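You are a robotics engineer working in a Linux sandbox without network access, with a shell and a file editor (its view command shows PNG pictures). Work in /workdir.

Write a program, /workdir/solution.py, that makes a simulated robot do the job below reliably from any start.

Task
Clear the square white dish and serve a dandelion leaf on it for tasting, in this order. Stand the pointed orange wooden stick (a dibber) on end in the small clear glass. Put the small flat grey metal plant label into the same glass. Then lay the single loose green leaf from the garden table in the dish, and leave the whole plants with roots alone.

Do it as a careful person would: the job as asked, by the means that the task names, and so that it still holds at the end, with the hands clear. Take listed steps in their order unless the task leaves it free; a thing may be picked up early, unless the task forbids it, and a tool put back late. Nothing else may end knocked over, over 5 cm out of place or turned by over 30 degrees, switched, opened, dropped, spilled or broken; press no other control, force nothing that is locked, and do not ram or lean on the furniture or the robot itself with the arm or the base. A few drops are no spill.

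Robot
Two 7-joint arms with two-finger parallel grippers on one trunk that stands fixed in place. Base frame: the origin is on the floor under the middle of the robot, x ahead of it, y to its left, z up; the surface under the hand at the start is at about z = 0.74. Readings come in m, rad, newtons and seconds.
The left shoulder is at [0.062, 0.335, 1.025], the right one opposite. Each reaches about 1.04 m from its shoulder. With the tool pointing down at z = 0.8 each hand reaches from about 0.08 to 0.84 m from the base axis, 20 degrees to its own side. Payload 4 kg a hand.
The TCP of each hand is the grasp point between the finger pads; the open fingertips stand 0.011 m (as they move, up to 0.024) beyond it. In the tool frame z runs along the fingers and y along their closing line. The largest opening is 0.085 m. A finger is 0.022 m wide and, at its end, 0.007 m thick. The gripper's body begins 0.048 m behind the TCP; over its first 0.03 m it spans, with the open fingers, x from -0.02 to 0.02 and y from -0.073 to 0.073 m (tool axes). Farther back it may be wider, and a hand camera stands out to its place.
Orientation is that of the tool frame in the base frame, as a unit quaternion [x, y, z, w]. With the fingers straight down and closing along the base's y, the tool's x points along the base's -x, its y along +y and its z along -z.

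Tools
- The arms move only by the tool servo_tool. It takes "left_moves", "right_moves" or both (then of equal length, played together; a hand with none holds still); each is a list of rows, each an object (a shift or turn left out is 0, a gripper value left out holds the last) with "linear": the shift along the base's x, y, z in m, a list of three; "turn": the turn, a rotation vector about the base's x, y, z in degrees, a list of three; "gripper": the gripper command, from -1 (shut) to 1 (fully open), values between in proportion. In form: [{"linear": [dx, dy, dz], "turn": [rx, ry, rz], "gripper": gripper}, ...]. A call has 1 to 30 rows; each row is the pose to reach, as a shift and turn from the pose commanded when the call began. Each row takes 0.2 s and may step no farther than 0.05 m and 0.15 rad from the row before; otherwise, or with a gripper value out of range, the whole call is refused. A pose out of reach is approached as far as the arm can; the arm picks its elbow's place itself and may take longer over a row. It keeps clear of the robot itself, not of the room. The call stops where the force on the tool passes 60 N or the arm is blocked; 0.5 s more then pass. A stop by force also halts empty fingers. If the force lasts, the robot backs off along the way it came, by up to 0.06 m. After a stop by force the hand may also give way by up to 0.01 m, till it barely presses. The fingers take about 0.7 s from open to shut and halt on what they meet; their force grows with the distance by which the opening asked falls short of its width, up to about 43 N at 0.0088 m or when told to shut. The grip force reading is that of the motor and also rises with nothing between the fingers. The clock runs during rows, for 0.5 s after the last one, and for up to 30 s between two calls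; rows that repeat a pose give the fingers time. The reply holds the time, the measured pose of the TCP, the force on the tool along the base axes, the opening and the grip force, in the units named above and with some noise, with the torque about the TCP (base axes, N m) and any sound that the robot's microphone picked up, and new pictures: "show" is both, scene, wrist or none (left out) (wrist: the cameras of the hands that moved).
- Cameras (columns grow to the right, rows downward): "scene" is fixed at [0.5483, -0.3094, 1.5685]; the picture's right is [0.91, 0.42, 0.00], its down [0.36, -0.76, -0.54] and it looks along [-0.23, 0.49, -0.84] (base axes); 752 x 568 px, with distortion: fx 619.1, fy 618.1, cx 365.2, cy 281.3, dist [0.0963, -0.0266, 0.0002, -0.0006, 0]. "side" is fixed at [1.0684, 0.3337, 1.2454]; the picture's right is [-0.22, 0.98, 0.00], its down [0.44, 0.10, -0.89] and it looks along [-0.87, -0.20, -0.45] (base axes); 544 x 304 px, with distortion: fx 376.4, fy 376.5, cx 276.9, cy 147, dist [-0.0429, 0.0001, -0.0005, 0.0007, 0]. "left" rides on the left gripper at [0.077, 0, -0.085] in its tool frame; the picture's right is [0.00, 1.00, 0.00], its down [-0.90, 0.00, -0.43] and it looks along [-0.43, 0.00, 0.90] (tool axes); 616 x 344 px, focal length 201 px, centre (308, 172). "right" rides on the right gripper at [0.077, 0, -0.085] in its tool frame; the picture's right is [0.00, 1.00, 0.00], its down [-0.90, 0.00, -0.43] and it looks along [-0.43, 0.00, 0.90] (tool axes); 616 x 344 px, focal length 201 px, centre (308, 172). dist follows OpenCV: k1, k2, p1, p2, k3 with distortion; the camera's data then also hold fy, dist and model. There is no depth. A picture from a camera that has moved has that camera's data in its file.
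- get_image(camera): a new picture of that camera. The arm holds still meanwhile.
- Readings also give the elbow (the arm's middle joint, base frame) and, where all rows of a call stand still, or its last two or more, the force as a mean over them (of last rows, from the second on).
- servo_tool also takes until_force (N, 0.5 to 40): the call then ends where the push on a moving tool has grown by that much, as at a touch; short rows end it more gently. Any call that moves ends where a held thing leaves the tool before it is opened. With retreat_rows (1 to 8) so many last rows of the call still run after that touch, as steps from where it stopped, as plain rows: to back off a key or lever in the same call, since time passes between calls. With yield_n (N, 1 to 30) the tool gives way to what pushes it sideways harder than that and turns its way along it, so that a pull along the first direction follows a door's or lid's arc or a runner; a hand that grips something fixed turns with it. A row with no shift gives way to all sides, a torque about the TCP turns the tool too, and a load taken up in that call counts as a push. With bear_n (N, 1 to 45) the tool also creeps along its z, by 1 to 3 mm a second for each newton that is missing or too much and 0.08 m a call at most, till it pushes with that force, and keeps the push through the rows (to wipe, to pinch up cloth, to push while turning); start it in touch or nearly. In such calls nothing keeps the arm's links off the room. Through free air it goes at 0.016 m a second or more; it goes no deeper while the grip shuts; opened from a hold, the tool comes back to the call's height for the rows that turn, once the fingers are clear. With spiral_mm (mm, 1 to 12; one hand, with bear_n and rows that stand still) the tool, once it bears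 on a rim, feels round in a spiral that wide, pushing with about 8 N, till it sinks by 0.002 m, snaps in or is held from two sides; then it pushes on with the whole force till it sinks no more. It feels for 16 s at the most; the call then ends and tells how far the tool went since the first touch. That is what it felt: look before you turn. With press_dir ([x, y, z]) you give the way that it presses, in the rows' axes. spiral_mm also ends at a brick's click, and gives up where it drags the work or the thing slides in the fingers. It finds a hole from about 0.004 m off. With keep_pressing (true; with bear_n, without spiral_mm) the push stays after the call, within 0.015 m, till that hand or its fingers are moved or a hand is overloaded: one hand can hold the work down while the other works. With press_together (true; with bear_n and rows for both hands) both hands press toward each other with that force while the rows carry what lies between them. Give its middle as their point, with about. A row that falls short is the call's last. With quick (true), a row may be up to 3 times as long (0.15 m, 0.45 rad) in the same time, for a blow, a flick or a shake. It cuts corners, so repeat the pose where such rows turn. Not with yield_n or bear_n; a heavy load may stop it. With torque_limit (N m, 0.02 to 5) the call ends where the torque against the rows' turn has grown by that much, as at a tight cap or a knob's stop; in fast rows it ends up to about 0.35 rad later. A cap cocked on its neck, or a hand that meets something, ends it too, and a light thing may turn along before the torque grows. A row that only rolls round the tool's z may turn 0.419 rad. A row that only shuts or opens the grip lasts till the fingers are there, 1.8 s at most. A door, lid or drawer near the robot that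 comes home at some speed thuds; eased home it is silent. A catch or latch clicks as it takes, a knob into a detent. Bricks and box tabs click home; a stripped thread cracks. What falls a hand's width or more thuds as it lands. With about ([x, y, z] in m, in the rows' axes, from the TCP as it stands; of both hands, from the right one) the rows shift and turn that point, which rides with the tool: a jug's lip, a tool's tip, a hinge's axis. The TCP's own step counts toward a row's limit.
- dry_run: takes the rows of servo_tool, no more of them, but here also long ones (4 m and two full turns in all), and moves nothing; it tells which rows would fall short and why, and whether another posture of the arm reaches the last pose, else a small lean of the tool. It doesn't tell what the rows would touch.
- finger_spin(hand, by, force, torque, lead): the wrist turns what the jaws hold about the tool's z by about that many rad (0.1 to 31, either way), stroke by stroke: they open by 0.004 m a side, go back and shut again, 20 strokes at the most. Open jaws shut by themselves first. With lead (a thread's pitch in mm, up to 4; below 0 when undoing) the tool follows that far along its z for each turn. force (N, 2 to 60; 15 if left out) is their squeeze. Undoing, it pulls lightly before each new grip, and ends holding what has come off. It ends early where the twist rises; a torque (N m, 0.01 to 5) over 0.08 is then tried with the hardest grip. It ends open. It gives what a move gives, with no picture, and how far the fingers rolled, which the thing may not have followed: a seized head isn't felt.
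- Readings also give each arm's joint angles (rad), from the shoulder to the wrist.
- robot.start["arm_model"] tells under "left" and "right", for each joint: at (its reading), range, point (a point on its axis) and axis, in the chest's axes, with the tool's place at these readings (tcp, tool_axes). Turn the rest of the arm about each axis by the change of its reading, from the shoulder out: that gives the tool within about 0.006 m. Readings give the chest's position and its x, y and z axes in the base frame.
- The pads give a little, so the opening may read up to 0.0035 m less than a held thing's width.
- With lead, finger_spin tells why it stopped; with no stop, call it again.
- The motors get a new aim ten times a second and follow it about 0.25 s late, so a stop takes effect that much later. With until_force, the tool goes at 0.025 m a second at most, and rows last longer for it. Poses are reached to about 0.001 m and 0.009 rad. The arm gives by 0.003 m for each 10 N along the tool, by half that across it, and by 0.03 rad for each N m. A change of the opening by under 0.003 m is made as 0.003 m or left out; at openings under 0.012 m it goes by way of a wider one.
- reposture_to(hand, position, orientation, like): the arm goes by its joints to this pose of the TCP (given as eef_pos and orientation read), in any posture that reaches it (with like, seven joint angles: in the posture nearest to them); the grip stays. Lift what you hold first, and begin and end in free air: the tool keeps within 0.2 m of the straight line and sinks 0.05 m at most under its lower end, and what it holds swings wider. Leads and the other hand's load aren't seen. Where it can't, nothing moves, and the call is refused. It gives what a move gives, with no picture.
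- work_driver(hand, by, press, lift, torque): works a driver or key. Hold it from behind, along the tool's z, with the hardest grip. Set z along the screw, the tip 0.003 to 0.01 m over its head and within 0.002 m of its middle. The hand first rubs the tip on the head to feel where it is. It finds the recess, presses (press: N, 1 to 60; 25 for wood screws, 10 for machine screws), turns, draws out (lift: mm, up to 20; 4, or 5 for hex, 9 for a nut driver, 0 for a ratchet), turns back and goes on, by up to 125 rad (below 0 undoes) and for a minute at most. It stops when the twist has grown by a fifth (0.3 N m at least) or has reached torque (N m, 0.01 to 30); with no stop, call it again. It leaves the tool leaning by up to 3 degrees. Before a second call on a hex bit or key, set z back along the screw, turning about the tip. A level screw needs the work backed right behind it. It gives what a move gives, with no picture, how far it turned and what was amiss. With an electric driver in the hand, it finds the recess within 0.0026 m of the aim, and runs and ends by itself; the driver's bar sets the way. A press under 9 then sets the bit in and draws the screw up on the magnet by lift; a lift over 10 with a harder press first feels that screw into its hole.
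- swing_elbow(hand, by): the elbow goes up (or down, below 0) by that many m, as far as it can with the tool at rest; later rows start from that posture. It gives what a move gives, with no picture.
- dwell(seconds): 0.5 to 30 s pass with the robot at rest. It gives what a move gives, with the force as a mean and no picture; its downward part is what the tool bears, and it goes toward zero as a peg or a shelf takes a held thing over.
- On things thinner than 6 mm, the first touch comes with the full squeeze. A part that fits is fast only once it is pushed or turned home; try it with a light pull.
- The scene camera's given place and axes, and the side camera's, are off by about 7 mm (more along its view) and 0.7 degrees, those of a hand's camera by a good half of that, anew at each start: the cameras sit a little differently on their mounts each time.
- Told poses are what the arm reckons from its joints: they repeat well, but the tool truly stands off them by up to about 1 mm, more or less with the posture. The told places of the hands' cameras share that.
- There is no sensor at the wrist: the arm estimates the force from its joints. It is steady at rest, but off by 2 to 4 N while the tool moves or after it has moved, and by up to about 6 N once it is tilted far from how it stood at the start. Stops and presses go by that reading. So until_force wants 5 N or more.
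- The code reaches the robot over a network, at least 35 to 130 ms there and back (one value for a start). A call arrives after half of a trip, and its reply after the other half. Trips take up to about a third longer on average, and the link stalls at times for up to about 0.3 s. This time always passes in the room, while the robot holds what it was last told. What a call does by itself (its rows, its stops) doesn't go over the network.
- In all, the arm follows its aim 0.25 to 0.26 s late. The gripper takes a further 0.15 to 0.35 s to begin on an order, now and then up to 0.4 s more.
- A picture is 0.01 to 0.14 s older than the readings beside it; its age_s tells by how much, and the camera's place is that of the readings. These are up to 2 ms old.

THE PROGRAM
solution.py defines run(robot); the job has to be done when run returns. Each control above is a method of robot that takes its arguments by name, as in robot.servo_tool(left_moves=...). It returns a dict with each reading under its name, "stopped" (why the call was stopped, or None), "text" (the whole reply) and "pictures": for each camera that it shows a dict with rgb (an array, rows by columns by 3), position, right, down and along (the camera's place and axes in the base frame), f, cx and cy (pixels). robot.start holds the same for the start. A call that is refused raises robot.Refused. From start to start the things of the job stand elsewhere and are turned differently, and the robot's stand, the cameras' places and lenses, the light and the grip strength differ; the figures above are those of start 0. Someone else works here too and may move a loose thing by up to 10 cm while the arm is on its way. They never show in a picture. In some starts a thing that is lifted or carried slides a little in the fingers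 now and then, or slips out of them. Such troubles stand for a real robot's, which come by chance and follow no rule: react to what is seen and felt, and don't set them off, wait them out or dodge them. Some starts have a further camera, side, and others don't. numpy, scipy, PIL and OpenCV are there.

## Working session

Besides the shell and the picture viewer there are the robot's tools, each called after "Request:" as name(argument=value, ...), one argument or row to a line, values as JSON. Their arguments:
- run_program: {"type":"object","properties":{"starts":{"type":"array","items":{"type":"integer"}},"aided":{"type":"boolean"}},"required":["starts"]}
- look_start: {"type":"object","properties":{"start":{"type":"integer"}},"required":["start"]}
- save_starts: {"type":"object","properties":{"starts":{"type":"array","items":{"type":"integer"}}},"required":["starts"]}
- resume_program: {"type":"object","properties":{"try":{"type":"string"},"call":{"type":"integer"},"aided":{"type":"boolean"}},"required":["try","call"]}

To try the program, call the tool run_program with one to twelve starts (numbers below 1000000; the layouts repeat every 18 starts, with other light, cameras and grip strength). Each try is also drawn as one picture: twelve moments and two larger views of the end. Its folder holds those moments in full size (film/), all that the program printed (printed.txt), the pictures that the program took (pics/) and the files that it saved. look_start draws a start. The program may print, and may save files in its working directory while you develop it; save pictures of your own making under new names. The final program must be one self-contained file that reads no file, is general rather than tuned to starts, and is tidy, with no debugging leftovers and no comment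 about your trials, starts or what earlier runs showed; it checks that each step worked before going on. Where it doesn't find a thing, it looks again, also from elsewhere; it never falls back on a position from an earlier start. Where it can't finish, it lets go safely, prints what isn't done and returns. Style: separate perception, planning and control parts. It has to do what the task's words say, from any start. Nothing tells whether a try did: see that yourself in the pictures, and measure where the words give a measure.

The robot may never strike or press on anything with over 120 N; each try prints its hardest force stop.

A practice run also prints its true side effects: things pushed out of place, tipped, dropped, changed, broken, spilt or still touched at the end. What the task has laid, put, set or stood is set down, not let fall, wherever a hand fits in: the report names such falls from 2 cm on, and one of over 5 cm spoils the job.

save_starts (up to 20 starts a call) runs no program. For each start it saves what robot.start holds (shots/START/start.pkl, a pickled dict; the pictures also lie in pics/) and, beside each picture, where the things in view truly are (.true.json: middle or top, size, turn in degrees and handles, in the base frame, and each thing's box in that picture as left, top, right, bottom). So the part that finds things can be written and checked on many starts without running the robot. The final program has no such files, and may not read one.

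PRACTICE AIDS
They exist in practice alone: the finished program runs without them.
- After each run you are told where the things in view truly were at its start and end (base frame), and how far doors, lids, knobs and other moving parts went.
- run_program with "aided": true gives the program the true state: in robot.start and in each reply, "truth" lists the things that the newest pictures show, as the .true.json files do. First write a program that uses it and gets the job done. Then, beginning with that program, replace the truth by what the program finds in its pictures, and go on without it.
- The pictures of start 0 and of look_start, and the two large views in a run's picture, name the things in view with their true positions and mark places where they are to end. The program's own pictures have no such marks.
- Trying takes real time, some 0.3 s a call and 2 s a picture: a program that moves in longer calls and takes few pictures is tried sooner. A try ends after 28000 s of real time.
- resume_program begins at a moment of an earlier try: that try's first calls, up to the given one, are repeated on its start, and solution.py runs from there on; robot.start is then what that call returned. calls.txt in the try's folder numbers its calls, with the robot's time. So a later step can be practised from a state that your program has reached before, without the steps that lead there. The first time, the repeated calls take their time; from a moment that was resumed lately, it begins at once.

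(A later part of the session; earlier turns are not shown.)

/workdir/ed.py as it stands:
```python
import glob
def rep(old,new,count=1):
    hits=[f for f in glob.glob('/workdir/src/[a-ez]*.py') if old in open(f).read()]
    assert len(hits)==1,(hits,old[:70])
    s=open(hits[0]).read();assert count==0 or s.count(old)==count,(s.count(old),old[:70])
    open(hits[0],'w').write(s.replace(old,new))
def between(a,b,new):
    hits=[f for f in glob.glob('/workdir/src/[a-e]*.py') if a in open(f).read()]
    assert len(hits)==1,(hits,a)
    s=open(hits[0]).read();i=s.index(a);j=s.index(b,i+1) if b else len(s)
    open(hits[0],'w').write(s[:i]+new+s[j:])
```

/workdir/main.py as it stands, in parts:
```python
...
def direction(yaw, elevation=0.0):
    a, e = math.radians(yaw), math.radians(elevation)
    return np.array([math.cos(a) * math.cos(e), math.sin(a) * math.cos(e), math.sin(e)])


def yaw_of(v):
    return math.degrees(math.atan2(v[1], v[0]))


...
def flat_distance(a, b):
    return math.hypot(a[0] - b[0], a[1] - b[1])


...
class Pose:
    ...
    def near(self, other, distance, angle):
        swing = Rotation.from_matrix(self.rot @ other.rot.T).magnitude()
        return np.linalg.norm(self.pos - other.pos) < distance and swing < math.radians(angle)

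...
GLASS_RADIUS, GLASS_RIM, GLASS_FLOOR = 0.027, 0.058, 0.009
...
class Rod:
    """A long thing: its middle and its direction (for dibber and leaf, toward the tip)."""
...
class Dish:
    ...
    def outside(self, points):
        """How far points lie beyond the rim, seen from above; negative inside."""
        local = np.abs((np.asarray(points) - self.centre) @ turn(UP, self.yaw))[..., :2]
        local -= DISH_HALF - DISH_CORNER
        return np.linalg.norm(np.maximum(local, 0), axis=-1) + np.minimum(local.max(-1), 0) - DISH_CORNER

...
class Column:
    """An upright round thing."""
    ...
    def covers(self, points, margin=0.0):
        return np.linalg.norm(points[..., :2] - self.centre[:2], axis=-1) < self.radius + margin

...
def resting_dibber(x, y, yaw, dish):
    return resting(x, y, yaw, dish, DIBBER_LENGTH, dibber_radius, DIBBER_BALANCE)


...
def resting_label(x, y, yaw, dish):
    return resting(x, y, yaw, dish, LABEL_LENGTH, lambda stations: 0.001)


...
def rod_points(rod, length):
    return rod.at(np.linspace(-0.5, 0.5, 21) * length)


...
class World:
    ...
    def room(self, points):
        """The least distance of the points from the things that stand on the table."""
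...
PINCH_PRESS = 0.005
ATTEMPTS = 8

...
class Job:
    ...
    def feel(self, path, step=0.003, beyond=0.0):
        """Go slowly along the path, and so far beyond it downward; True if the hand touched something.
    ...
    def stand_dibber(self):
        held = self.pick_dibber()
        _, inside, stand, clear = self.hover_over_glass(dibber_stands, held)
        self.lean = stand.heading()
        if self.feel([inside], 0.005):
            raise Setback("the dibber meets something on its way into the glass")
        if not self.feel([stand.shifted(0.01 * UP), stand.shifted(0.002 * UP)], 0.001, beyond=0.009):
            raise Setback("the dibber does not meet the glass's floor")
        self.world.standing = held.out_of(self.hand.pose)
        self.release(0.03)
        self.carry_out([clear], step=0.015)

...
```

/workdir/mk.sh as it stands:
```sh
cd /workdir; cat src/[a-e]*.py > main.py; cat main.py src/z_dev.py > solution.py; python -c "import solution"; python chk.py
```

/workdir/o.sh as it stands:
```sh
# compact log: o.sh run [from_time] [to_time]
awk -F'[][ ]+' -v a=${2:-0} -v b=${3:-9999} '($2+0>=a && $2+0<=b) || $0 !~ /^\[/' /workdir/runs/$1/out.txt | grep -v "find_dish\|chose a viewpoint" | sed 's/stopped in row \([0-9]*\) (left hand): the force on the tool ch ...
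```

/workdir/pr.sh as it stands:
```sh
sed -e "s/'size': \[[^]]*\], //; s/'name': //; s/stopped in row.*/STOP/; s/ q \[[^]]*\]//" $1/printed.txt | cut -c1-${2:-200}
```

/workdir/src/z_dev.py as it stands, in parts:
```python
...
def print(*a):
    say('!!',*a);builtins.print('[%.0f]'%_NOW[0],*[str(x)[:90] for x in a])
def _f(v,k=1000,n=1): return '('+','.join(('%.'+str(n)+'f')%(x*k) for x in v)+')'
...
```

```bash
cd /workdir && sh o.sh 059_start206 40 135 | cut -c1-170
```

```text
[ 46.0 c23] glass_candidates [('(363.5,409.5)', 0.99)] | T (363,408,769) -8.0 0 
[ 49.5 c26] find_lying_dibber (432.0,163.5,759.7) yaw 161.3 el 6.0 c0.86 | T (430,162,760) 161.0 5 
[ 49.5 c26] dibber_grasps 65
[ 49.5 c27] dibber_grasps 65
[ 54.0 c29] chose the dibber (395.8,175.7,778.6) h161 z(0.26,-0.09,-0.96) room 39.2
[ 54.8 c30] find_lying_dibber (432.4,163.1,759.7) yaw 161.4 el 6.0 c0.89 | T (430,162,760) 161.0 5 
[ 54.8 c30] dibber_grasps 63
[ 60.8 c33]    servo (395.6,176.0,778.4) w 0.0259 gf 0.1 F [0.8, -2.7, -0.7] 
[ 62.8 c34]    servo (395.5,176.0,778.5) w 0.0137 gf 44.7 F [0.8, -2.7, -0.7] 
[ 64.3 c35] dibber_stands 20
[ 68.4 c37] chose the glass (355.2,414.3,854.4) h150 z(-0.74,0.43,-0.52) room 34.6
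[ 69.2 c38] glass_candidates [('(363.5,409.5)', 0.57)] | T (363,408,769) -8.0 0 
[ 69.2 c38] inhand hover dibber true end (-2.0,2.7,-1.5) mid (-2.4,1.1,-0.5) ang 2
[ 72.4 c39]    servo (363.0,410.1,876.1) w 0.0137 gf 44.9 F [3.3, 1.7, 4.7] TOUCH
[ 72.4 c39] !! the dibber meets something on its way into the glass
[ 80.0 c42]    servo (395.4,175.9,778.9) w 0.0132 gf 44.9 F [-0.7, -3.1, 0.0] 
[ 80.8 c43] inhand rel dibber true end (1.1,0.5,-1.0) mid (0.7,0.6,0.2) ang 1
[ 82.6 c44]    servo (395.6,175.8,778.5) w 0.0211 gf 0.0 F [1.5, -3.4, 1.6] 
[ 87.9 c48] glass_candidates [('(363.5,409.5)', 1.14)] | T (363,408,769) -8.0 0 
[ 96.5 c54] find_standing_dibber None c0.02 | T (433,163,759) 162.0 4 
[101.1 c57] find_lying_dibber (434.6,164.3,759.5) yaw 161.7 el 5.7 c0.83 | T (433,163,759) 162.0 4 
[101.1 c57] dibber_grasps 47
[101.1 c58] dibber_grasps 47
[107.0 c60] chose the dibber (398.2,176.3,778.3) h162 z(0.27,-0.09,-0.96) room 37.6
[107.7 c61] find_lying_dibber (435.4,163.8,759.5) yaw 161.7 el 5.7 c0.89 | T (433,163,759) 162.0 4 
[107.7 c61] dibber_grasps 49
[113.8 c64]    servo (399.0,176.3,778.1) w 0.0257 gf 0.1 F [-0.1, -1.9, 1.4] 
[115.6 c65]    servo (399.0,176.3,778.1) w 0.0137 gf 44.7 F [0.0, -1.9, 1.4] 
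[117.2 c66] dibber_stands 20
[121.2 c68] chose the glass (355.3,414.2,853.7) h150 z(-0.74,0.43,-0.51) room 34.0
[122.0 c69] glass_candidates [('(363.5,409.5)', 0.57)] | T (363,408,769) -8.0 0 
[122.0 c69] inhand hover dibber true end (-1.6,1.0,-1.0) mid (-2.0,0.3,0.1) ang 1
[123.7 c70]    servo (363.4,409.7,915.2) w 0.0137 gf 45.2 F [0.4, 2.8, 1.1] TOUCH
[126.0 c71]    servo (362.6,409.9,875.6) w 0.0137 gf 44.6 F [1.7, 2.1, 3.7] 
[131.0 c72]    servo (355.3,414.4,857.3) w 0.0137 gf 45.0 F [-1.2, 1.7, 4.0] 
[133.1 c73]    servo (355.8,414.2,852.7) w 0.0137 gf 44.4 F [-1.4, 3.0, 7.0] TOUCH
[133.9 c74] inhand rel dibber true end (-1.6,0.9,-1.9) mid (-2.1,0.4,-0.8) ang 1
```

```bash
cd /workdir && cat > e1.py <<'EOF'
from ed import *
rep("        if self.feel([inside], 0.005):\n","        if self.feel([inside], 0.005) and not self.hand.pose.near(inside, 0.005, 3):\n")
EOF
python e1.py && sh mk.sh
```

```text
unused: [] []
long: []
```

Request:
run_program(
  starts=[230,231,232,233,234,235,236,237,238,239],
)

```text
start 230: the program ran to its end; ended at 214 s after 128 calls; force stops 0; side effects: none; picture: runs/060_start230/film.png
truly, at the start (base frame, m): wooden dibber middle [0.48, 0.163, 0.76], turned 161.0 degrees; small glass top [0.661, 0.196, 0.749], turned -76.0 degrees; zinc plant label middle [0.514, 0.171, 0.747], turned -22.0 degrees; dandelion leaf middle [0.47, -0.121, 0.741], its own corners [[0.418, -0.068, 0.741], [0.481, -0.165, 0.743], [0.514, -0.154, 0.743], [0.423, -0.064, 0.741]], 100% lying open; dish top [0.527, 0.191, 0.746], turned 71.0 degrees; twine spool middle [0.506, 0.086, 0.778], turned 90.0 degrees; square dish middle [0.527, 0.191, 0.749], turned 71.0 degrees; wooden salad bowl middle [0.715, 0.51, 0.795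], turned 90.0 degrees; small glass middle [0.661, 0.196, 0.769], turned -76.0 degrees; short twine middle [0.591, 0.027, 0.741]; twine end middle [0.552, 0.082, 0.752]; twine coil middle [0.592, 0.114, 0.742]; dandelion flower middle [0.788, 0.298, 0.748], turned 124.0 degrees; cigarette stub middle [0.661, 0.096, 0.76], turned 98.0 degrees; chopping board middle [0.714, -0.16, 0.744], turned -48.0 degrees; cigarette stub middle [0.672, 0.119, 0.753], turned -178.0 degrees
truly, at the end (base frame, m): wooden dibber middle [0.668, 0.214, 0.812], turned 55.0 degrees; small glass top [0.661, 0.196, 0.749], turned -76.0 degrees; zinc plant label middle [0.658, 0.191, 0.774], turned -113.0 degrees; dandelion leaf middle [0.525, 0.195, 0.75], its own corners [[0.49, 0.251, 0.752], [0.517, 0.154, 0.751], [0.552, 0.148, 0.749], [0.494, 0.255, 0.755]], 100% lying open; dish top [0.527, 0.192, 0.746], turned 71.0 degrees; square dish middle [0.527, 0.192, 0.749], turned 71.0 degrees; twine spool middle [0.506, 0.086, 0.778], turned 90.0 degrees; small glass middle [0.661, 0.196, 0.769], turned -76.0 degrees; twine end middle [0.552, 0.082, 0.752]; twine coil middle [0.592, 0.115, 0.742]; cigarette stub middle [0.661, 0.096, 0.76], turned 98.0 degrees; cigarette stub middle [0.672, 0.119, 0.753], turned -178.0 degrees; cigarette stub middle [0.667, 0.108, 0.753], turned 174.0 degrees; cigarette stub middle [0.675, 0.098, 0.76], turned 78.0 degrees; ashtray middle [0.67, 0.102, 0.753], turned 90.0 degrees; cigarette stub middle [0.674, 0.097, 0.753], turned -174.0 degrees
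[214] The job is done.

start 231: the program ran to its end; ended at 221 s after 129 calls; force stops 0; side effects: none; picture: runs/060_start231/film.png
truly, at the start (base frame, m): wooden dibber middle [0.48, 0.113, 0.76], turned 161.0 degrees; small glass top [0.41, 0.011, 0.749], turned -141.0 degrees; zinc plant label middle [0.514, 0.121, 0.747], turned -22.0 degrees; dandelion leaf middle [0.47, -0.171, 0.741], its own corners [[0.418, -0.118, 0.741], [0.481, -0.215, 0.743], [0.514, -0.204, 0.743], [0.423, -0.114, 0.741]], 100% lying open; dish top [0.527, 0.141, 0.746], turned 71.0 degrees; square dish middle [0.527, 0.141, 0.749], turned 71.0 degrees; twine spool middle [0.506, 0.036, 0.778], turned 90.0 degrees; small glass middle [0.41, 0.011, 0.769], turned -141.0 degrees; twine end middle [0.552, 0.032, 0.752]; twine coil middle [0.592, 0.064, 0.742]; short twine middle [0.591, -0.023, 0.741]; cigarette stub middle [0.672, 0.069, 0.753], turned -178.0 degrees; cigarette stub middle [0.661, 0.046, 0.76], turned 98.0 degrees; cigarette stub middle [0.667, 0.058, 0.753], turned 174.0 degrees; cigarette stub middle [0.675, 0.048, 0.76], turned 78.0 degrees; ashtray middle [0.67, 0.052, 0.753], turned 90.0 degrees
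truly, at the end (base frame, m): wooden dibber middle [0.401, -0.007, 0.812], turned -118.0 degrees; small glass top [0.41, 0.011, 0.749], turned -141.0 degrees; zinc plant label middle [0.418, 0.011, 0.771], turned 89.0 degrees; dandelion leaf middle [0.518, 0.141, 0.751], its own corners [[0.48, 0.196, 0.762], [0.516, 0.098, 0.747], [0.551, 0.097, 0.752], [0.484, 0.196, 0.768]], 100% lying open; dish top [0.527, 0.141, 0.746], turned 71.0 degrees; square dish middle [0.527, 0.141, 0.749], turned 71.0 degrees; twine spool middle [0.506, 0.036, 0.778], turned 90.0 degrees; twine end middle [0.552, 0.032, 0.752]; twine coil middle [0.592, 0.064, 0.742]; small glass middle [0.41, 0.011, 0.769], turned -141.0 degrees; cigarette stub middle [0.661, 0.046, 0.76], turned 98.0 degrees; cigarette stub middle [0.672, 0.069, 0.753], turned -178.0 degrees; cigarette stub middle [0.667, 0.058, 0.753], turned 174.0 degrees; cigarette stub middle [0.675, 0.048, 0.76], turned 78.0 degrees; ashtray middle [0.67, 0.052, 0.753], turned 90.0 degrees; cigarette stub middle [0.674, 0.047, 0.753], turned -174.0 degrees
[221] The job is done.

start 232: the program ran to its end; ended at 205 s after 126 calls; force stops 0; side effects: none; picture: runs/060_start232/film.png
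truly, at the start (base frame, m): wooden dibber middle [0.48, 0.063, 0.76], turned 161.0 degrees; small glass top [0.338, 0.158, 0.749], turned -75.0 degrees; zinc plant label middle [0.515, 0.071, 0.747], turned -22.0 degrees; dandelion leaf middle [0.47, -0.221, 0.741], its own corners [[0.418, -0.168, 0.741], [0.481, -0.265, 0.743], [0.514, -0.254, 0.743], [0.423, -0.164, 0.741]], 100% lying open; dish top [0.528, 0.091, 0.746], turned 71.0 degrees; twine spool middle [0.506, -0.014, 0.778], turned 90.0 degrees; square dish middle [0.527, 0.091, 0.749], turned 71.0 degrees; wooden salad bowl middle [0.715, 0.41, 0.795], turned 90.0 degrees; small glass middle [0.338, 0.158, 0.769], turned -75.0 degrees; twine end middle [0.552, -0.018, 0.752]; short twine middle [0.591, -0.073, 0.741]; twine coil middle [0.592, 0.014, 0.742]; dandelion flower middle [0.788, 0.198, 0.748], turned 124.0 degrees; cigarette stub middle [0.672, 0.019, 0.753], turned -178.0 degrees; cigarette stub middle [0.667, 0.008, 0.753], turned 174.0 degrees; cigarette stub middle [0.661, -0.004, 0.76], turned 98.0 degrees
truly, at the end (base frame, m): wooden dibber middle [0.318, 0.162, 0.812], turned 168.0 degrees; small glass top [0.338, 0.158, 0.749], turned -75.0 degrees; zinc plant label middle [0.338, 0.15, 0.772], turned 0.0 degrees; dandelion leaf middle [0.522, 0.093, 0.749], its own corners [[0.489, 0.155, 0.75], [0.517, 0.05, 0.75], [0.552, 0.048, 0.749], [0.493, 0.157, 0.754]], 100% lying open; dish top [0.527, 0.092, 0.746], turned 71.0 degrees; square dish middle [0.527, 0.092, 0.749], turned 71.0 degrees; twine spool middle [0.506, -0.014, 0.778], turned 90.0 degrees; twine end middle [0.552, -0.017, 0.752]; small glass middle [0.338, 0.158, 0.769], turned -75.0 degrees; twine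 coil middle [0.592, 0.014, 0.742]; cigarette stub middle [0.661, -0.004, 0.76], turned 98.0 degrees; cigarette stub middle [0.672, 0.019, 0.753], turned -178.0 degrees; cigarette stub middle [0.667, 0.008, 0.753], turned 174.0 degrees; cigarette stub middle [0.675, -0.002, 0.76], turned 78.0 degrees; ashtray middle [0.67, 0.002, 0.753], turned 90.0 degrees; cigarette stub middle [0.674, -0.003, 0.753], turned -174.0 degrees
[205] The job is done.

start 233: the program ran to its end; ended at 209 s after 127 calls; force stops 0; side effects: none; picture: runs/060_start233/film.png
truly, at the start (base frame, m): wooden dibber middle [0.48, 0.163, 0.76], turned 161.0 degrees; small glass top [0.527, 0.403, 0.749], turned -158.0 degrees; zinc plant label middle [0.514, 0.171, 0.747], turned -22.0 degrees; dandelion leaf middle [0.47, -0.121, 0.741], its own corners [[0.418, -0.068, 0.741], [0.481, -0.165, 0.743], [0.514, -0.154, 0.743], [0.423, -0.064, 0.741]], 100% lying open; dish top [0.527, 0.191, 0.746], turned 71.0 degrees; small glass middle [0.527, 0.403, 0.769], turned -158.0 degrees; wooden salad bowl middle [0.715, 0.51, 0.795], turned 90.0 degrees; twine spool middle [0.506, 0.086, 0.778], turned 90.0 degrees; twine end middle [0.552, 0.082, 0.752]; short twine middle [0.591, 0.027, 0.741]; twine coil middle [0.592, 0.114, 0.742]; square dish middle [0.527, 0.191, 0.749], turned 71.0 degrees; cigarette stub middle [0.661, 0.096, 0.76], turned 98.0 degrees; cigarette stub middle [0.668, 0.086, 0.753], turned 170.0 degrees; cigarette stub middle [0.675, 0.098, 0.76], turned 78.0 degrees; cigarette stub middle [0.667, 0.108, 0.753], turned 174.0 degrees
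truly, at the end (base frame, m): wooden dibber middle [0.52, 0.422, 0.812], turned 103.0 degrees; small glass top [0.527, 0.403, 0.749], turned -158.0 degrees; zinc plant label middle [0.52, 0.397, 0.772], turned -48.0 degrees; dandelion leaf middle [0.521, 0.192, 0.749], its own corners [[0.484, 0.253, 0.756], [0.517, 0.149, 0.747], [0.552, 0.148, 0.751], [0.482, 0.248, 0.76]], 100% lying open; dish top [0.529, 0.191, 0.746], turned 71.0 degrees; square dish middle [0.529, 0.191, 0.749], turned 71.0 degrees; twine spool middle [0.506, 0.086, 0.778], turned 90.0 degrees; twine end middle [0.552, 0.082, 0.752]; twine coil middle [0.592, 0.114, 0.742]; small glass middle [0.527, 0.403, 0.769], turned -158.0 degrees; cigarette stub middle [0.661, 0.096, 0.76], turned 98.0 degrees; cigarette stub middle [0.672, 0.119, 0.753], turned -178.0 degrees; cigarette stub middle [0.667, 0.108, 0.753], turned 174.0 degrees; cigarette stub middle [0.675, 0.098, 0.76], turned 78.0 degrees; ashtray middle [0.67, 0.102, 0.753], turned 90.0 degrees; cigarette stub middle [0.674, 0.097, 0.753], turned -174.0 degrees
[209] The job is done.

start 234: the program ran to its end; ended at 215 s after 135 calls; force stops 0; side effects: none; picture: runs/060_start234/film.png
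truly, at the start (base frame, m): wooden dibber middle [0.48, 0.162, 0.76], turned 161.0 degrees; small glass top [0.343, 0.22, 0.749], turned -33.0 degrees; zinc plant label middle [0.515, 0.171, 0.747], turned -22.0 degrees; dandelion leaf middle [0.47, -0.121, 0.741], its own corners [[0.418, -0.068, 0.741], [0.481, -0.165, 0.743], [0.514, -0.154, 0.743], [0.423, -0.064, 0.741]], 100% lying open; dish top [0.528, 0.191, 0.746], turned 71.0 degrees; twine spool middle [0.506, 0.086, 0.778], turned 90.0 degrees; small glass middle [0.343, 0.22, 0.769], turned -33.0 degrees; twine end middle [0.552, 0.082, 0.752]; short twine middle [0.591, 0.027, 0.741]; square dish middle [0.527, 0.191, 0.749], turned 71.0 degrees; twine coil middle [0.592, 0.114, 0.742]; cigarette stub middle [0.661, 0.096, 0.76], turned 98.0 degrees; cigarette stub middle [0.668, 0.086, 0.753], turned 170.0 degrees; cigarette stub middle [0.675, 0.098, 0.76], turned 78.0 degrees; cigarette stub middle [0.674, 0.097, 0.753], turned -174.0 degrees; cigarette stub middle [0.667, 0.108, 0.753], turned 174.0 degrees
truly, at the end (base frame, m): wooden dibber middle [0.324, 0.224, 0.812], turned 167.0 degrees; small glass top [0.343, 0.22, 0.749], turned -33.0 degrees; zinc plant label middle [0.342, 0.212, 0.772], turned -2.0 degrees; dandelion leaf middle [0.52, 0.192, 0.749], its own corners [[0.485, 0.254, 0.756], [0.517, 0.149, 0.747], [0.552, 0.147, 0.752], [0.482, 0.249, 0.759]], 100% lying open; dish top [0.527, 0.191, 0.746], turned 71.0 degrees; square dish middle [0.527, 0.191, 0.749], turned 71.0 degrees; twine spool middle [0.506, 0.086, 0.778], turned 90.0 degrees; small glass middle [0.343, 0.22, 0.769], turned -33.0 degrees; twine end middle [0.552, 0.082, 0.752]; twine coil middle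 [0.592, 0.114, 0.742]; cigarette stub middle [0.661, 0.096, 0.76], turned 98.0 degrees; cigarette stub middle [0.672, 0.119, 0.753], turned -178.0 degrees; cigarette stub middle [0.667, 0.108, 0.753], turned 174.0 degrees; cigarette stub middle [0.675, 0.098, 0.76], turned 78.0 degrees; ashtray middle [0.67, 0.102, 0.753], turned 90.0 degrees; cigarette stub middle [0.674, 0.097, 0.753], turned -174.0 degrees
[119] a move was cut short: stopped in row 6 (left hand): the held thing left the tool; the comm
[214] The job is done.

start 235: the program ran to its end; ended at 216 s after 128 calls; force stops 0; side effects: none; picture: runs/060_start235/film.png
truly, at the start (base frame, m): wooden dibber middle [0.53, 0.162, 0.76], turned 161.0 degrees; small glass top [0.39, 0.251, 0.749], turned -46.0 degrees; zinc plant label middle [0.565, 0.171, 0.747], turned -22.0 degrees; dandelion leaf middle [0.52, -0.121, 0.741], its own corners [[0.468, -0.068, 0.741], [0.531, -0.165, 0.743], [0.564, -0.154, 0.743], [0.473, -0.064, 0.741]], 100% lying open; dish top [0.578, 0.191, 0.746], turned 71.0 degrees; twine spool middle [0.556, 0.086, 0.778], turned 90.0 degrees; short twine middle [0.641, 0.027, 0.741]; twine end middle [0.602, 0.082, 0.752]; small glass middle [0.39, 0.251, 0.769], turned -46.0 degrees; twine coil middle [0.642, 0.114, 0.742]; chopping board middle [0.764, -0.161, 0.744], turned -48.0 degrees; cigarette stub middle [0.711, 0.096, 0.76], turned 98.0 degrees; cigarette stub middle [0.718, 0.086, 0.753], turned 170.0 degrees; cigarette stub middle [0.725, 0.098, 0.76], turned 78.0 degrees; cigarette stub middle [0.724, 0.097, 0.753], turned -174.0 degrees; cigarette stub middle [0.717, 0.108, 0.753], turned 174.0 degrees
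truly, at the end (base frame, m): wooden dibber middle [0.371, 0.255, 0.812], turned 166.0 degrees; small glass top [0.39, 0.251, 0.749], turned -46.0 degrees; zinc plant label middle [0.396, 0.25, 0.774], turned -10.0 degrees; dandelion leaf middle [0.564, 0.193, 0.749], its own corners [[0.533, 0.257, 0.756], [0.558, 0.15, 0.746], [0.593, 0.147, 0.75], [0.534, 0.255, 0.762]], 100% lying open; dish top [0.573, 0.191, 0.745], turned 69.0 degrees; square dish middle [0.573, 0.191, 0.747], turned 69.0 degrees; twine spool middle [0.556, 0.086, 0.778], turned 90.0 degrees; twine end middle [0.602, 0.083, 0.752]; small glass middle [0.39, 0.251, 0.769], turned -46.0 degrees; twine coil middle [0.642, 0.114, 0.742]; cigarette stub middle [0.711, 0.096, 0.76], turned 98.0 degrees; cigarette stub middle [0.722, 0.119, 0.753], turned -178.0 degrees; cigarette stub middle [0.717, 0.108, 0.753], turned 174.0 degrees; cigarette stub middle [0.725, 0.098, 0.76], turned 78.0 degrees; ashtray middle [0.72, 0.102, 0.753], turned 90.0 degrees; cigarette stub middle [0.724, 0.097, 0.753], turned -174.0 degrees
[216] The job is done.

start 236: the program ran to its end; ended at 212 s after 126 calls; force stops 0; side effects: none; picture: runs/060_start236/film.png
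truly, at the start (base frame, m): wooden dibber middle [0.48, 0.113, 0.76], turned 161.0 degrees; small glass top [0.461, 0.417, 0.749], turned 66.0 degrees; zinc plant label middle [0.514, 0.121, 0.747], turned -22.0 degrees; dandelion leaf middle [0.47, -0.171, 0.741], its own corners [[0.418, -0.118, 0.741], [0.481, -0.215, 0.743], [0.514, -0.204, 0.743], [0.423, -0.114, 0.741]], 100% lying open; dish top [0.527, 0.141, 0.746], turned 71.0 degrees; small glass middle [0.461, 0.417, 0.769], turned 66.0 degrees; twine spool middle [0.506, 0.036, 0.778], turned 90.0 degrees; twine end middle [0.552, 0.032, 0.752]; short twine middle [0.591, -0.023, 0.741]; wooden salad bowl middle [0.715, 0.46, 0.795], turned 90.0 degrees; square dish middle [0.527, 0.141, 0.749], turned 71.0 degrees; twine coil middle [0.592, 0.064, 0.742]; cigarette stub middle [0.661, 0.046, 0.76], turned 98.0 degrees; cigarette stub middle [0.668, 0.036, 0.753], turned 170.0 degrees; cigarette stub middle [0.675, 0.048, 0.76], turned 78.0 degrees; cigarette stub middle [0.667, 0.058, 0.753], turned 174.0 degrees
truly, at the end (base frame, m): wooden dibber middle [0.447, 0.431, 0.812], turned 133.0 degrees; small glass top [0.461, 0.417, 0.749], turned 66.0 degrees; zinc plant label middle [0.469, 0.422, 0.772], turned -60.0 degrees; dandelion leaf middle [0.524, 0.144, 0.749], its own corners [[0.493, 0.21, 0.75], [0.52, 0.1, 0.747], [0.554, 0.099, 0.752], [0.491, 0.207, 0.756]], 100% lying open; dish top [0.527, 0.141, 0.746], turned 71.0 degrees; square dish middle [0.527, 0.141, 0.749], turned 71.0 degrees; twine spool middle [0.506, 0.036, 0.778], turned 90.0 degrees; twine end middle [0.553, 0.032, 0.752]; twine coil middle [0.592, 0.066, 0.742]; cigarette stub middle [0.661, 0.046, 0.76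], turned 98.0 degrees; cigarette stub middle [0.672, 0.069, 0.753], turned -178.0 degrees; cigarette stub middle [0.667, 0.058, 0.753], turned 174.0 degrees; cigarette stub middle [0.675, 0.048, 0.76], turned 78.0 degrees; ashtray middle [0.67, 0.052, 0.753], turned 90.0 degrees; cigarette stub middle [0.674, 0.047, 0.753], turned -174.0 degrees; cigarette stub middle [0.668, 0.036, 0.753], turned 170.0 degrees
[212] The job is done.

start 237: the program ran to its end; ended at 223 s after 127 calls; force stops 0; side effects: none; picture: runs/060_start237/film.png
truly, at the start (base frame, m): wooden dibber middle [0.53, 0.113, 0.76], turned 161.0 degrees; small glass top [0.54, 0.392, 0.749], turned -116.0 degrees; zinc plant label middle [0.564, 0.121, 0.747], turned -22.0 degrees; dandelion leaf middle [0.52, -0.171, 0.741], its own corners [[0.468, -0.118, 0.741], [0.531, -0.215, 0.743], [0.564, -0.204, 0.743], [0.473, -0.114, 0.741]], 100% lying open; dish top [0.577, 0.141, 0.746], turned 71.0 degrees; small glass middle [0.54, 0.392, 0.769], turned -116.0 degrees; twine spool middle [0.556, 0.036, 0.778], turned 90.0 degrees; twine end middle [0.602, 0.032, 0.752]
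truly, at the end (base frame, m): wooden dibber middle [0.526, 0.406, 0.812], turned 136.0 degrees; small glass top [0.54, 0.392, 0.749], turned -116.0 degrees; zinc plant label middle [0.537, 0.387, 0.772], turned -25.0 degrees; dandelion leaf middle [0.568, 0.143, 0.749], its own corners [[0.534, 0.205, 0.756], [0.565, 0.099, 0.748], [0.6, 0.098, 0.751], [0.533, 0.201, 0.761]], 100% lying open; dish top [0.577, 0.141, 0.746], turned 71.0 degrees; square dish middle [0.577, 0.141, 0.749], turned 71.0 degrees; twine spool middle [0.556, 0.036, 0.778], turned 90.0 degrees; twine end middle [0.602, 0.032, 0.752]; twine coil middle [0.642, 0.064, 0.742]; cigarette stub middle [0.711, 0.047, 0.76], turned 98.0 degrees; cigarette stub middle [0.722, 0.07, 0.753], turned -178.0 degrees; cigarette stub middle [0.717, 0.059, 0.753], turned 174.0 degrees; cigarette stub middle [0.725, 0.049, 0.76], turned 78.0 degrees; small glass middle [0.54, 0.392, 0.769], turned -116.0 degrees; ashtray middle [0.72, 0.053, 0.753], turned 90.0 degrees; cigarette stub middle [0.724, 0.048, 0.753], turned -174.0 degrees
[223] The job is done.

start 238: the program ran to its end; ended at 211 s after 127 calls; force stops 0; side effects: none; picture: runs/060_start238/film.png
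truly, at the start (base frame, m): wooden dibber middle [0.48, 0.163, 0.76], turned 161.0 degrees; small glass top [0.313, 0.055, 0.749], turned 9.0 degrees; zinc plant label middle [0.514, 0.171, 0.747], turned -22.0 degrees; dandelion leaf middle [0.47, -0.121, 0.741], its own corners [[0.418, -0.068, 0.741], [0.481, -0.165, 0.743], [0.514, -0.154, 0.743], [0.423, -0.064, 0.741]], 100% lying open; dish top [0.527, 0.191, 0.746], turned 71.0 degrees; square dish middle [0.527, 0.191, 0.749], turned 71.0 degrees; twine spool middle [0.506, 0.086, 0.778], turned 90.0 degrees; small glass middle [0.313, 0.055, 0.769], turned 9.0 degrees; twine end middle [0.552, 0.082, 0.752]; short twine middle [0.591, 0.027, 0.741]; twine coil middle [0.592, 0.114, 0.742]; cigarette stub middle [0.661, 0.096, 0.76], turned 98.0 degrees; cigarette stub middle [0.672, 0.119, 0.753], turned -178.0 degrees; cigarette stub middle [0.667, 0.108, 0.753], turned 174.0 degrees; cigarette stub middle [0.675, 0.098, 0.76], turned 78.0 degrees; cigarette stub middle [0.668, 0.086, 0.753], turned 170.0 degrees
truly, at the end (base frame, m): wooden dibber middle [0.294, 0.06, 0.812], turned 152.0 degrees; small glass top [0.313, 0.055, 0.749], turned 9.0 degrees; zinc plant label middle [0.317, 0.061, 0.771], turned -38.0 degrees; dandelion leaf middle [0.517, 0.192, 0.753], its own corners [[0.523, 0.256, 0.76], [0.498, 0.153, 0.755], [0.531, 0.141, 0.76], [0.526, 0.254, 0.755]], 100% lying open; dish top [0.527, 0.192, 0.746], turned 71.0 degrees; square dish middle [0.527, 0.192, 0.749], turned 71.0 degrees; twine spool middle [0.506, 0.086, 0.778], turned 90.0 degrees; twine end middle [0.552, 0.082, 0.752]; twine coil middle [0.592, 0.114, 0.742]; cigarette stub middle [0.661, 0.096, 0.76],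 turned 98.0 degrees; cigarette stub middle [0.672, 0.119, 0.753], turned -178.0 degrees; cigarette stub middle [0.667, 0.108, 0.753], turned 174.0 degrees; cigarette stub middle [0.675, 0.098, 0.76], turned 78.0 degrees; ashtray middle [0.67, 0.102, 0.753], turned 90.0 degrees; cigarette stub middle [0.674, 0.097, 0.753], turned -174.0 degrees; cigarette stub middle [0.668, 0.086, 0.753], turned 170.0 degrees
[211] The job is done.

start 239: the program ran to its end; ended at 379 s after 229 calls; force stops 0; side effects: none; picture: runs/060_start239/film.png
truly, at the start (base frame, m): wooden dibber middle [0.48, 0.163, 0.76], turned 161.0 degrees; small glass top [0.514, 0.43, 0.749], turned 143.0 degrees; zinc plant label middle [0.514, 0.171, 0.747], turned -22.0 degrees; dandelion leaf middle [0.47, -0.121, 0.741], its own corners [[0.418, -0.068, 0.741], [0.481, -0.165, 0.743], [0.514, -0.154, 0.743], [0.423, -0.064, 0.741]], 100% lying open; dish top [0.527, 0.191, 0.746], turned 71.0 degrees; small glass middle [0.514, 0.43, 0.769], turned 143.0 degrees; wooden salad bowl middle [0.715, 0.51, 0.795], turned 90.0 degrees; square dish middle [0.527, 0.191, 0.749], turned 71.0 degrees; twine spool middle [0.506, 0.086, 0.778], turned 90.0 degrees; twine end middle [0.552, 0.082, 0.752]; twine coil middle [0.592, 0.114, 0.742]; short twine middle [0.591, 0.027, 0.741]; dandelion flower middle [0.788, 0.298, 0.748], turned 124.0 degrees
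truly, at the end (base frame, m): wooden dibber middle [0.513, 0.453, 0.812], turned 90.0 degrees; small glass top [0.513, 0.433, 0.749], turned 143.0 degrees; zinc plant label middle [0.508, 0.43, 0.771], turned -58.0 degrees; dandelion leaf middle [0.511, 0.194, 0.753], its own corners [[0.494, 0.261, 0.746], [0.494, 0.155, 0.755], [0.526, 0.142, 0.76], [0.492, 0.259, 0.752]], 100% lying open; dish top [0.527, 0.192, 0.746], turned 71.0 degrees; square dish middle [0.527, 0.192, 0.749], turned 71.0 degrees; twine spool middle [0.506, 0.086, 0.778], turned 90.0 degrees; twine end middle [0.552, 0.082, 0.752]; twine coil middle [0.592, 0.114, 0.742]; small glass middle [0.513, 0.433, 0.769], turned 143.0 degrees; cigarette stub middle [0.661, 0.096, 0.76], turned 98.0 degrees; cigarette stub middle [0.672, 0.119, 0.753], turned -178.0 degrees; cigarette stub middle [0.667, 0.108, 0.753], turned 174.0 degrees; cigarette stub middle [0.675, 0.098, 0.76], turned 78.0 degrees; ashtray middle [0.67, 0.102, 0.753], turned 90.0 degrees; cigarette stub middle [0.674, 0.097, 0.753], turned -174.0 degrees
[67] a move was cut short: stopped in row 5 (left hand): the held thing left the tool; the comm
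[107] a move was cut short: stopped in row 4 (left hand): the held thing left the tool; the comm
[145] a move was cut short: stopped in row 5 (left hand): the held thing left the tool; the comm
[272] a move was cut short: stopped in row 5 (left hand): the held thing left the tool; the comm
[379] The job is done.
```

```bash
cd /workdir && grep "find_dish\|chose the\|servo" runs/060_start235/out.txt | sed 's/stopped in row.*/TOUCH/' | cut -c1-130 | sed -n 1,60p; ls runs/060_start239/film
```

```text
[ 39.8 c21] find_dish 0.4s (578.5,190.8,740.0) 71.5 c0.66 
[ 58.9 c27] find_dish 0.3s (578.7,190.5,740.0) 71.5 c0.67 
[ 64.6 c30] chose the dibber (493.6,174.6,777.6) h161 z(0.42,-0.14,-0.90) room 29.3
[ 65.4 c31] find_dish 0.2s (578.6,190.6,740.0) 71.5 c0.65 
[ 71.3 c34]    servo (493.4,174.6,778.1) w 0.0264 gf 0.1 F [-2.4, 3.8, -0.4] 
[ 73.1 c35]    servo (493.4,174.7,778.1) w 0.0136 gf 19.7 F [-2.3, 3.7, -0.3] 
[ 78.7 c38] chose the glass (382.0,253.2,855.7) h165 z(-0.73,0.20,-0.66) room 33.6
[ 82.6 c40]    servo (390.8,250.7,876.9) w 0.0136 gf 20.0 F [4.3, 0.5, 1.1] 
[ 87.6 c41]    servo (382.2,253.3,859.6) w 0.0136 gf 19.7 F [3.5, 0.7, 1.0] 
[ 89.7 c42]    servo (381.6,253.2,854.9) w 0.0136 gf 19.7 F [3.6, 0.1, 2.0] TOUCH
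[ 91.5 c43]    servo (381.6,253.2,854.9) w 0.0296 gf 0.0 F [3.7, 0.0, 1.4] 
[110.3 c56] find_dish 0.3s (578.9,190.9,740.0) 71.5 c0.81 
[115.5 c59] chose the label (565.7,170.1,764.4) h248 z(-0.00,-0.00,-1.00) room 23.4
[116.3 c60] find_dish 0.3s (578.8,191.0,740.0) 71.2 c0.72 
[121.0 c69]    servo (565.5,169.0,769.0) w 0.0652 gf 0.0 F [1.1, 1.9, 1.6] 
[123.8 c70]    servo (566.1,169.1,762.5) w 0.066 gf 1.3 F [0.4, 2.9, 5.4] 
[126.6 c72]    servo (568.5,168.5,764.8) w 0.0576 gf 19.7 F [-0.8, 1.4, 17.2] 
[131.3 c75]    servo (525.5,182.9,774.1) w 0.0656 gf 0.0 F [1.2, 1.7, 0.9] 
[137.5 c79] find_dish 0.3s (573.9,190.3,740.0) 69.0 c0.9 
[141.9 c82] chose the label (500.2,192.0,778.1) h161 z(0.47,-0.16,-0.87) room 21.2
[142.7 c83] find_dish 0.3s (573.3,190.2,740.0) 68.8 c0.83 
[147.1 c86]    servo (499.4,192.1,778.9) w 0.0204 gf 0.1 F [-0.7, 3.1, 3.8] 
[148.9 c87]    servo (499.3,192.1,778.9) w 0.01 gf 5.5 F [-1.8, 2.8, 2.1] 
[150.7 c88]    servo (499.3,191.9,778.8) w 0.01 gf 19.2 F [-1.6, 2.5, 4.4] 
[157.1 c91] chose the glass (406.2,247.4,825.0) h168 z(-0.54,0.12,-0.83) room 5.6
[162.0 c93]    servo (405.9,248.4,824.1) w 0.01 gf 19.3 F [2.7, 1.6, 1.3] 
[164.0 c94]    servo (405.9,248.3,824.2) w 0.0152 gf 0.1 F [2.7, 1.5, 1.4] 
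[178.2 c104] find_dish 0.2s None None c0.72 
[187.6 c109] chose the leaf (498.2,-89.7,764.0) h129 z(-0.00,0.00,-1.00) room 87.7
[192.2 c113]    servo (498.2,-90.8,768.9) w 0.03 gf 0.0 F [0.6, 1.3, 1.0] 
[194.8 c114]    servo (498.1,-90.4,763.4) w 0.03 gf 0.1 F [0.5, 1.7, 1.4] TOUCH
[198.0 c116]    servo (498.4,-91.4,764.4) w 0.0016 gf 20.0 F [0.1, 1.3, 5.9] 
[203.5 c119] chose the dish (552.3,237.7,779.0) h114 z(0.15,-0.34,-0.93) room 65.4
[204.3 c120] find_dish 0.2s (574.1,191.0,740.0) 68.9 c0.76 
[208.0 c122]    servo (552.8,237.3,778.9) w 0.0016 gf 20.3 F [-0.9, 1.3, 1.3] 
[209.8 c123]    servo (552.7,237.3,779.1) w 0.0204 gf 0.1 F [-1.4, 1.6, 2.1] 
[214.3 c127] find_dish 0.3s (574.0,190.5,740.0) 69.1 c0.71 
00_0s.png
01_20s.png
02_53s.png
03_73s.png
04_102s.png
05_123s.png
06_155s.png
07_187s.png
08_232s.png
09_272s.png
10_337s.png
11_379s.png
```

View /workdir/runs/060_start239/film.png

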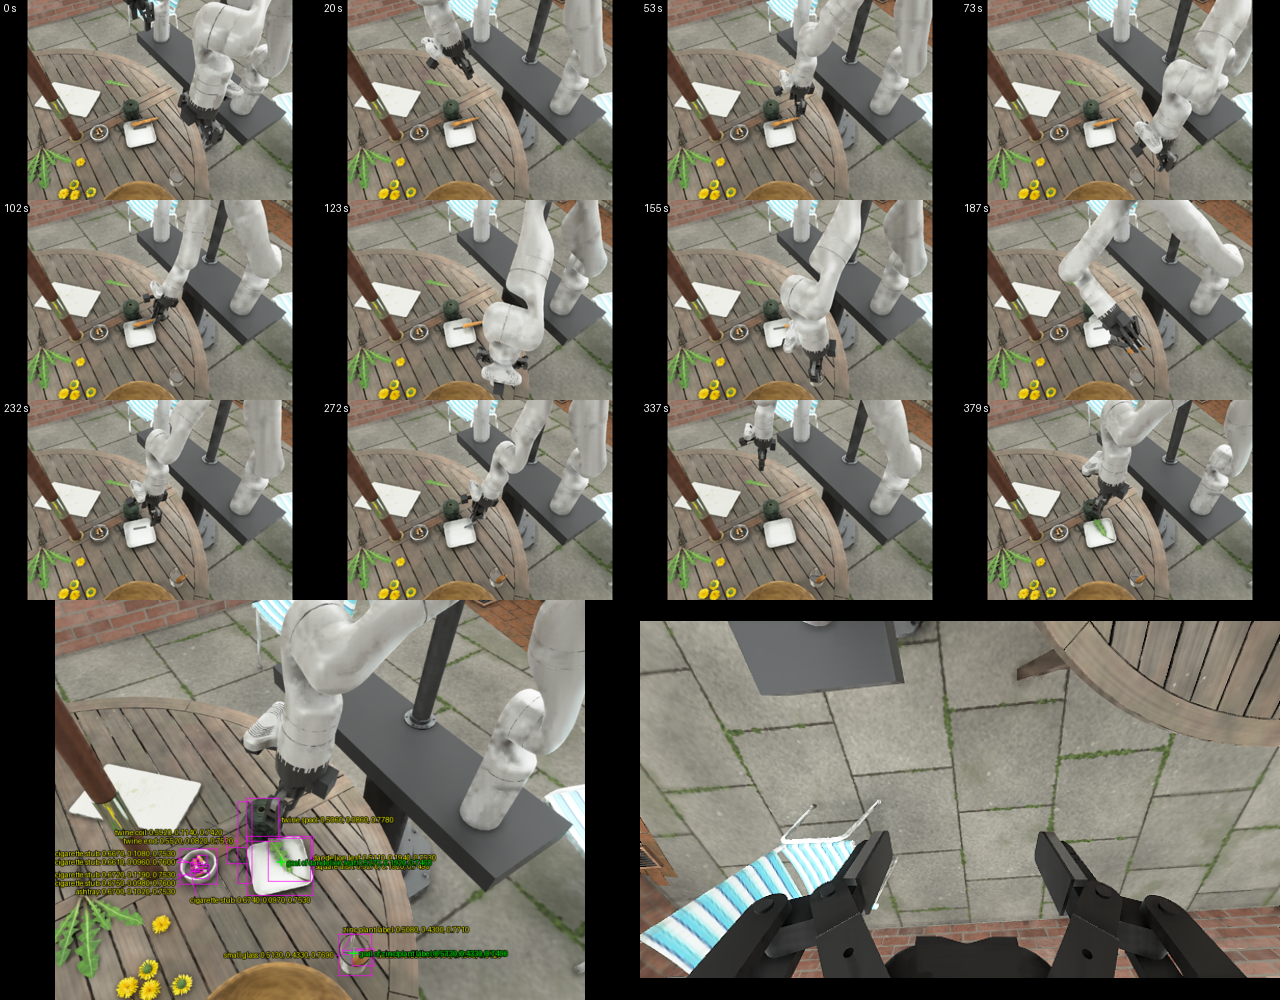

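```bash
cd /workdir && cat > e1.py <<'EOF'
from ed import *
rep("ATTEMPTS = 8","ATTEMPTS = 12")
EOF
python e1.py && sh mk.sh && cat > xm1.py <<'EOF'
def run(robot):
    import random
    job=Job(robot);w=job.world;rnd=random.Random(int(robot.start['pictures']['left']['rgb'].sum()));done=set()
    def shift(tag,lo=0.03,hi=0.1):
        if tag in done:return np.zeros(3)
        done.add(tag);s=rnd.uniform(lo,hi)*direction(rnd.uniform(0,360));print('SHIFT',tag,_f(s[:2],n=0));return s
    ci=job.close_in
    def close_in(name,find,plan,width):
        t=job.seen[name]
        for _ in range(30):
            done.discard('_');s=rnd.uniform(0.02,0.1)*direction(rnd.uniform(0,360))
            c=t.centre+s
            n={'dibber':lambda:resting_dibber(*c[:2],yaw_of(t.axis),w.dish),'label':lambda:resting_label(*c[:2],yaw_of(t.axis),w.dish),'leaf':lambda:Rod(c,t.axis)}[name]()
            if name in done:break
            if plan(w,n) and w.room(rod_points(n,0.06))>0.01:
                done.add(name);job.seen[name]=n;print('SHIFT',name,_f(s[:2],n=0));break
        return ci(name,find,plan,width)
    job.close_in=close_in
    hg=job.hover_over_glass
    def hover(plan,held):
        tag='glass-'+('label' if w.standing else 'dibber')
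        for _ in range(50):
            if tag in done:break
            s=rnd.uniform(0.02,0.1)*direction(rnd.uniform(0,360));c=w.glass.centre+s
            if w.dish.outside(c)>0.035 and min(flat_distance(c,o.centre)-o.radius for o in w.obstacles)>0.04 and w.top.covers(c,-0.04):
                done.add(tag);print('SHIFT',tag,_f(s[:2],n=0))
                w.glass=job.seen['glass']=Column(c,GLASS_RADIUS,GLASS_RIM)
                if w.standing:w.standing.centre=w.standing.centre+s
        return hg(plan,held)
    job.hover_over_glass=hover
    pl=job.pick_leaf
    def pick_leaf():
        r=pl()
        for _ in range(50):
            if 'dish' in done:break
            s=rnd.uniform(0.02,0.1)*direction(rnd.uniform(0,360));d=Dish(w.dish.centre+s,w.dish.yaw)
            if min(d.outside(o.centre)-o.radius for o in w.obstacles+[w.glass])>0.003:
                done.add('dish');print('SHIFT dish',_f(s[:2],n=0));w.dish=job.seen['dish']=d
        return r
    job.pick_leaf=pick_leaf
    job.run()
EOF
cat main.py xm1.py src/z_dev.py > solution.py; python -c "import solution"
```

```text
unused: [] []
long: []
```

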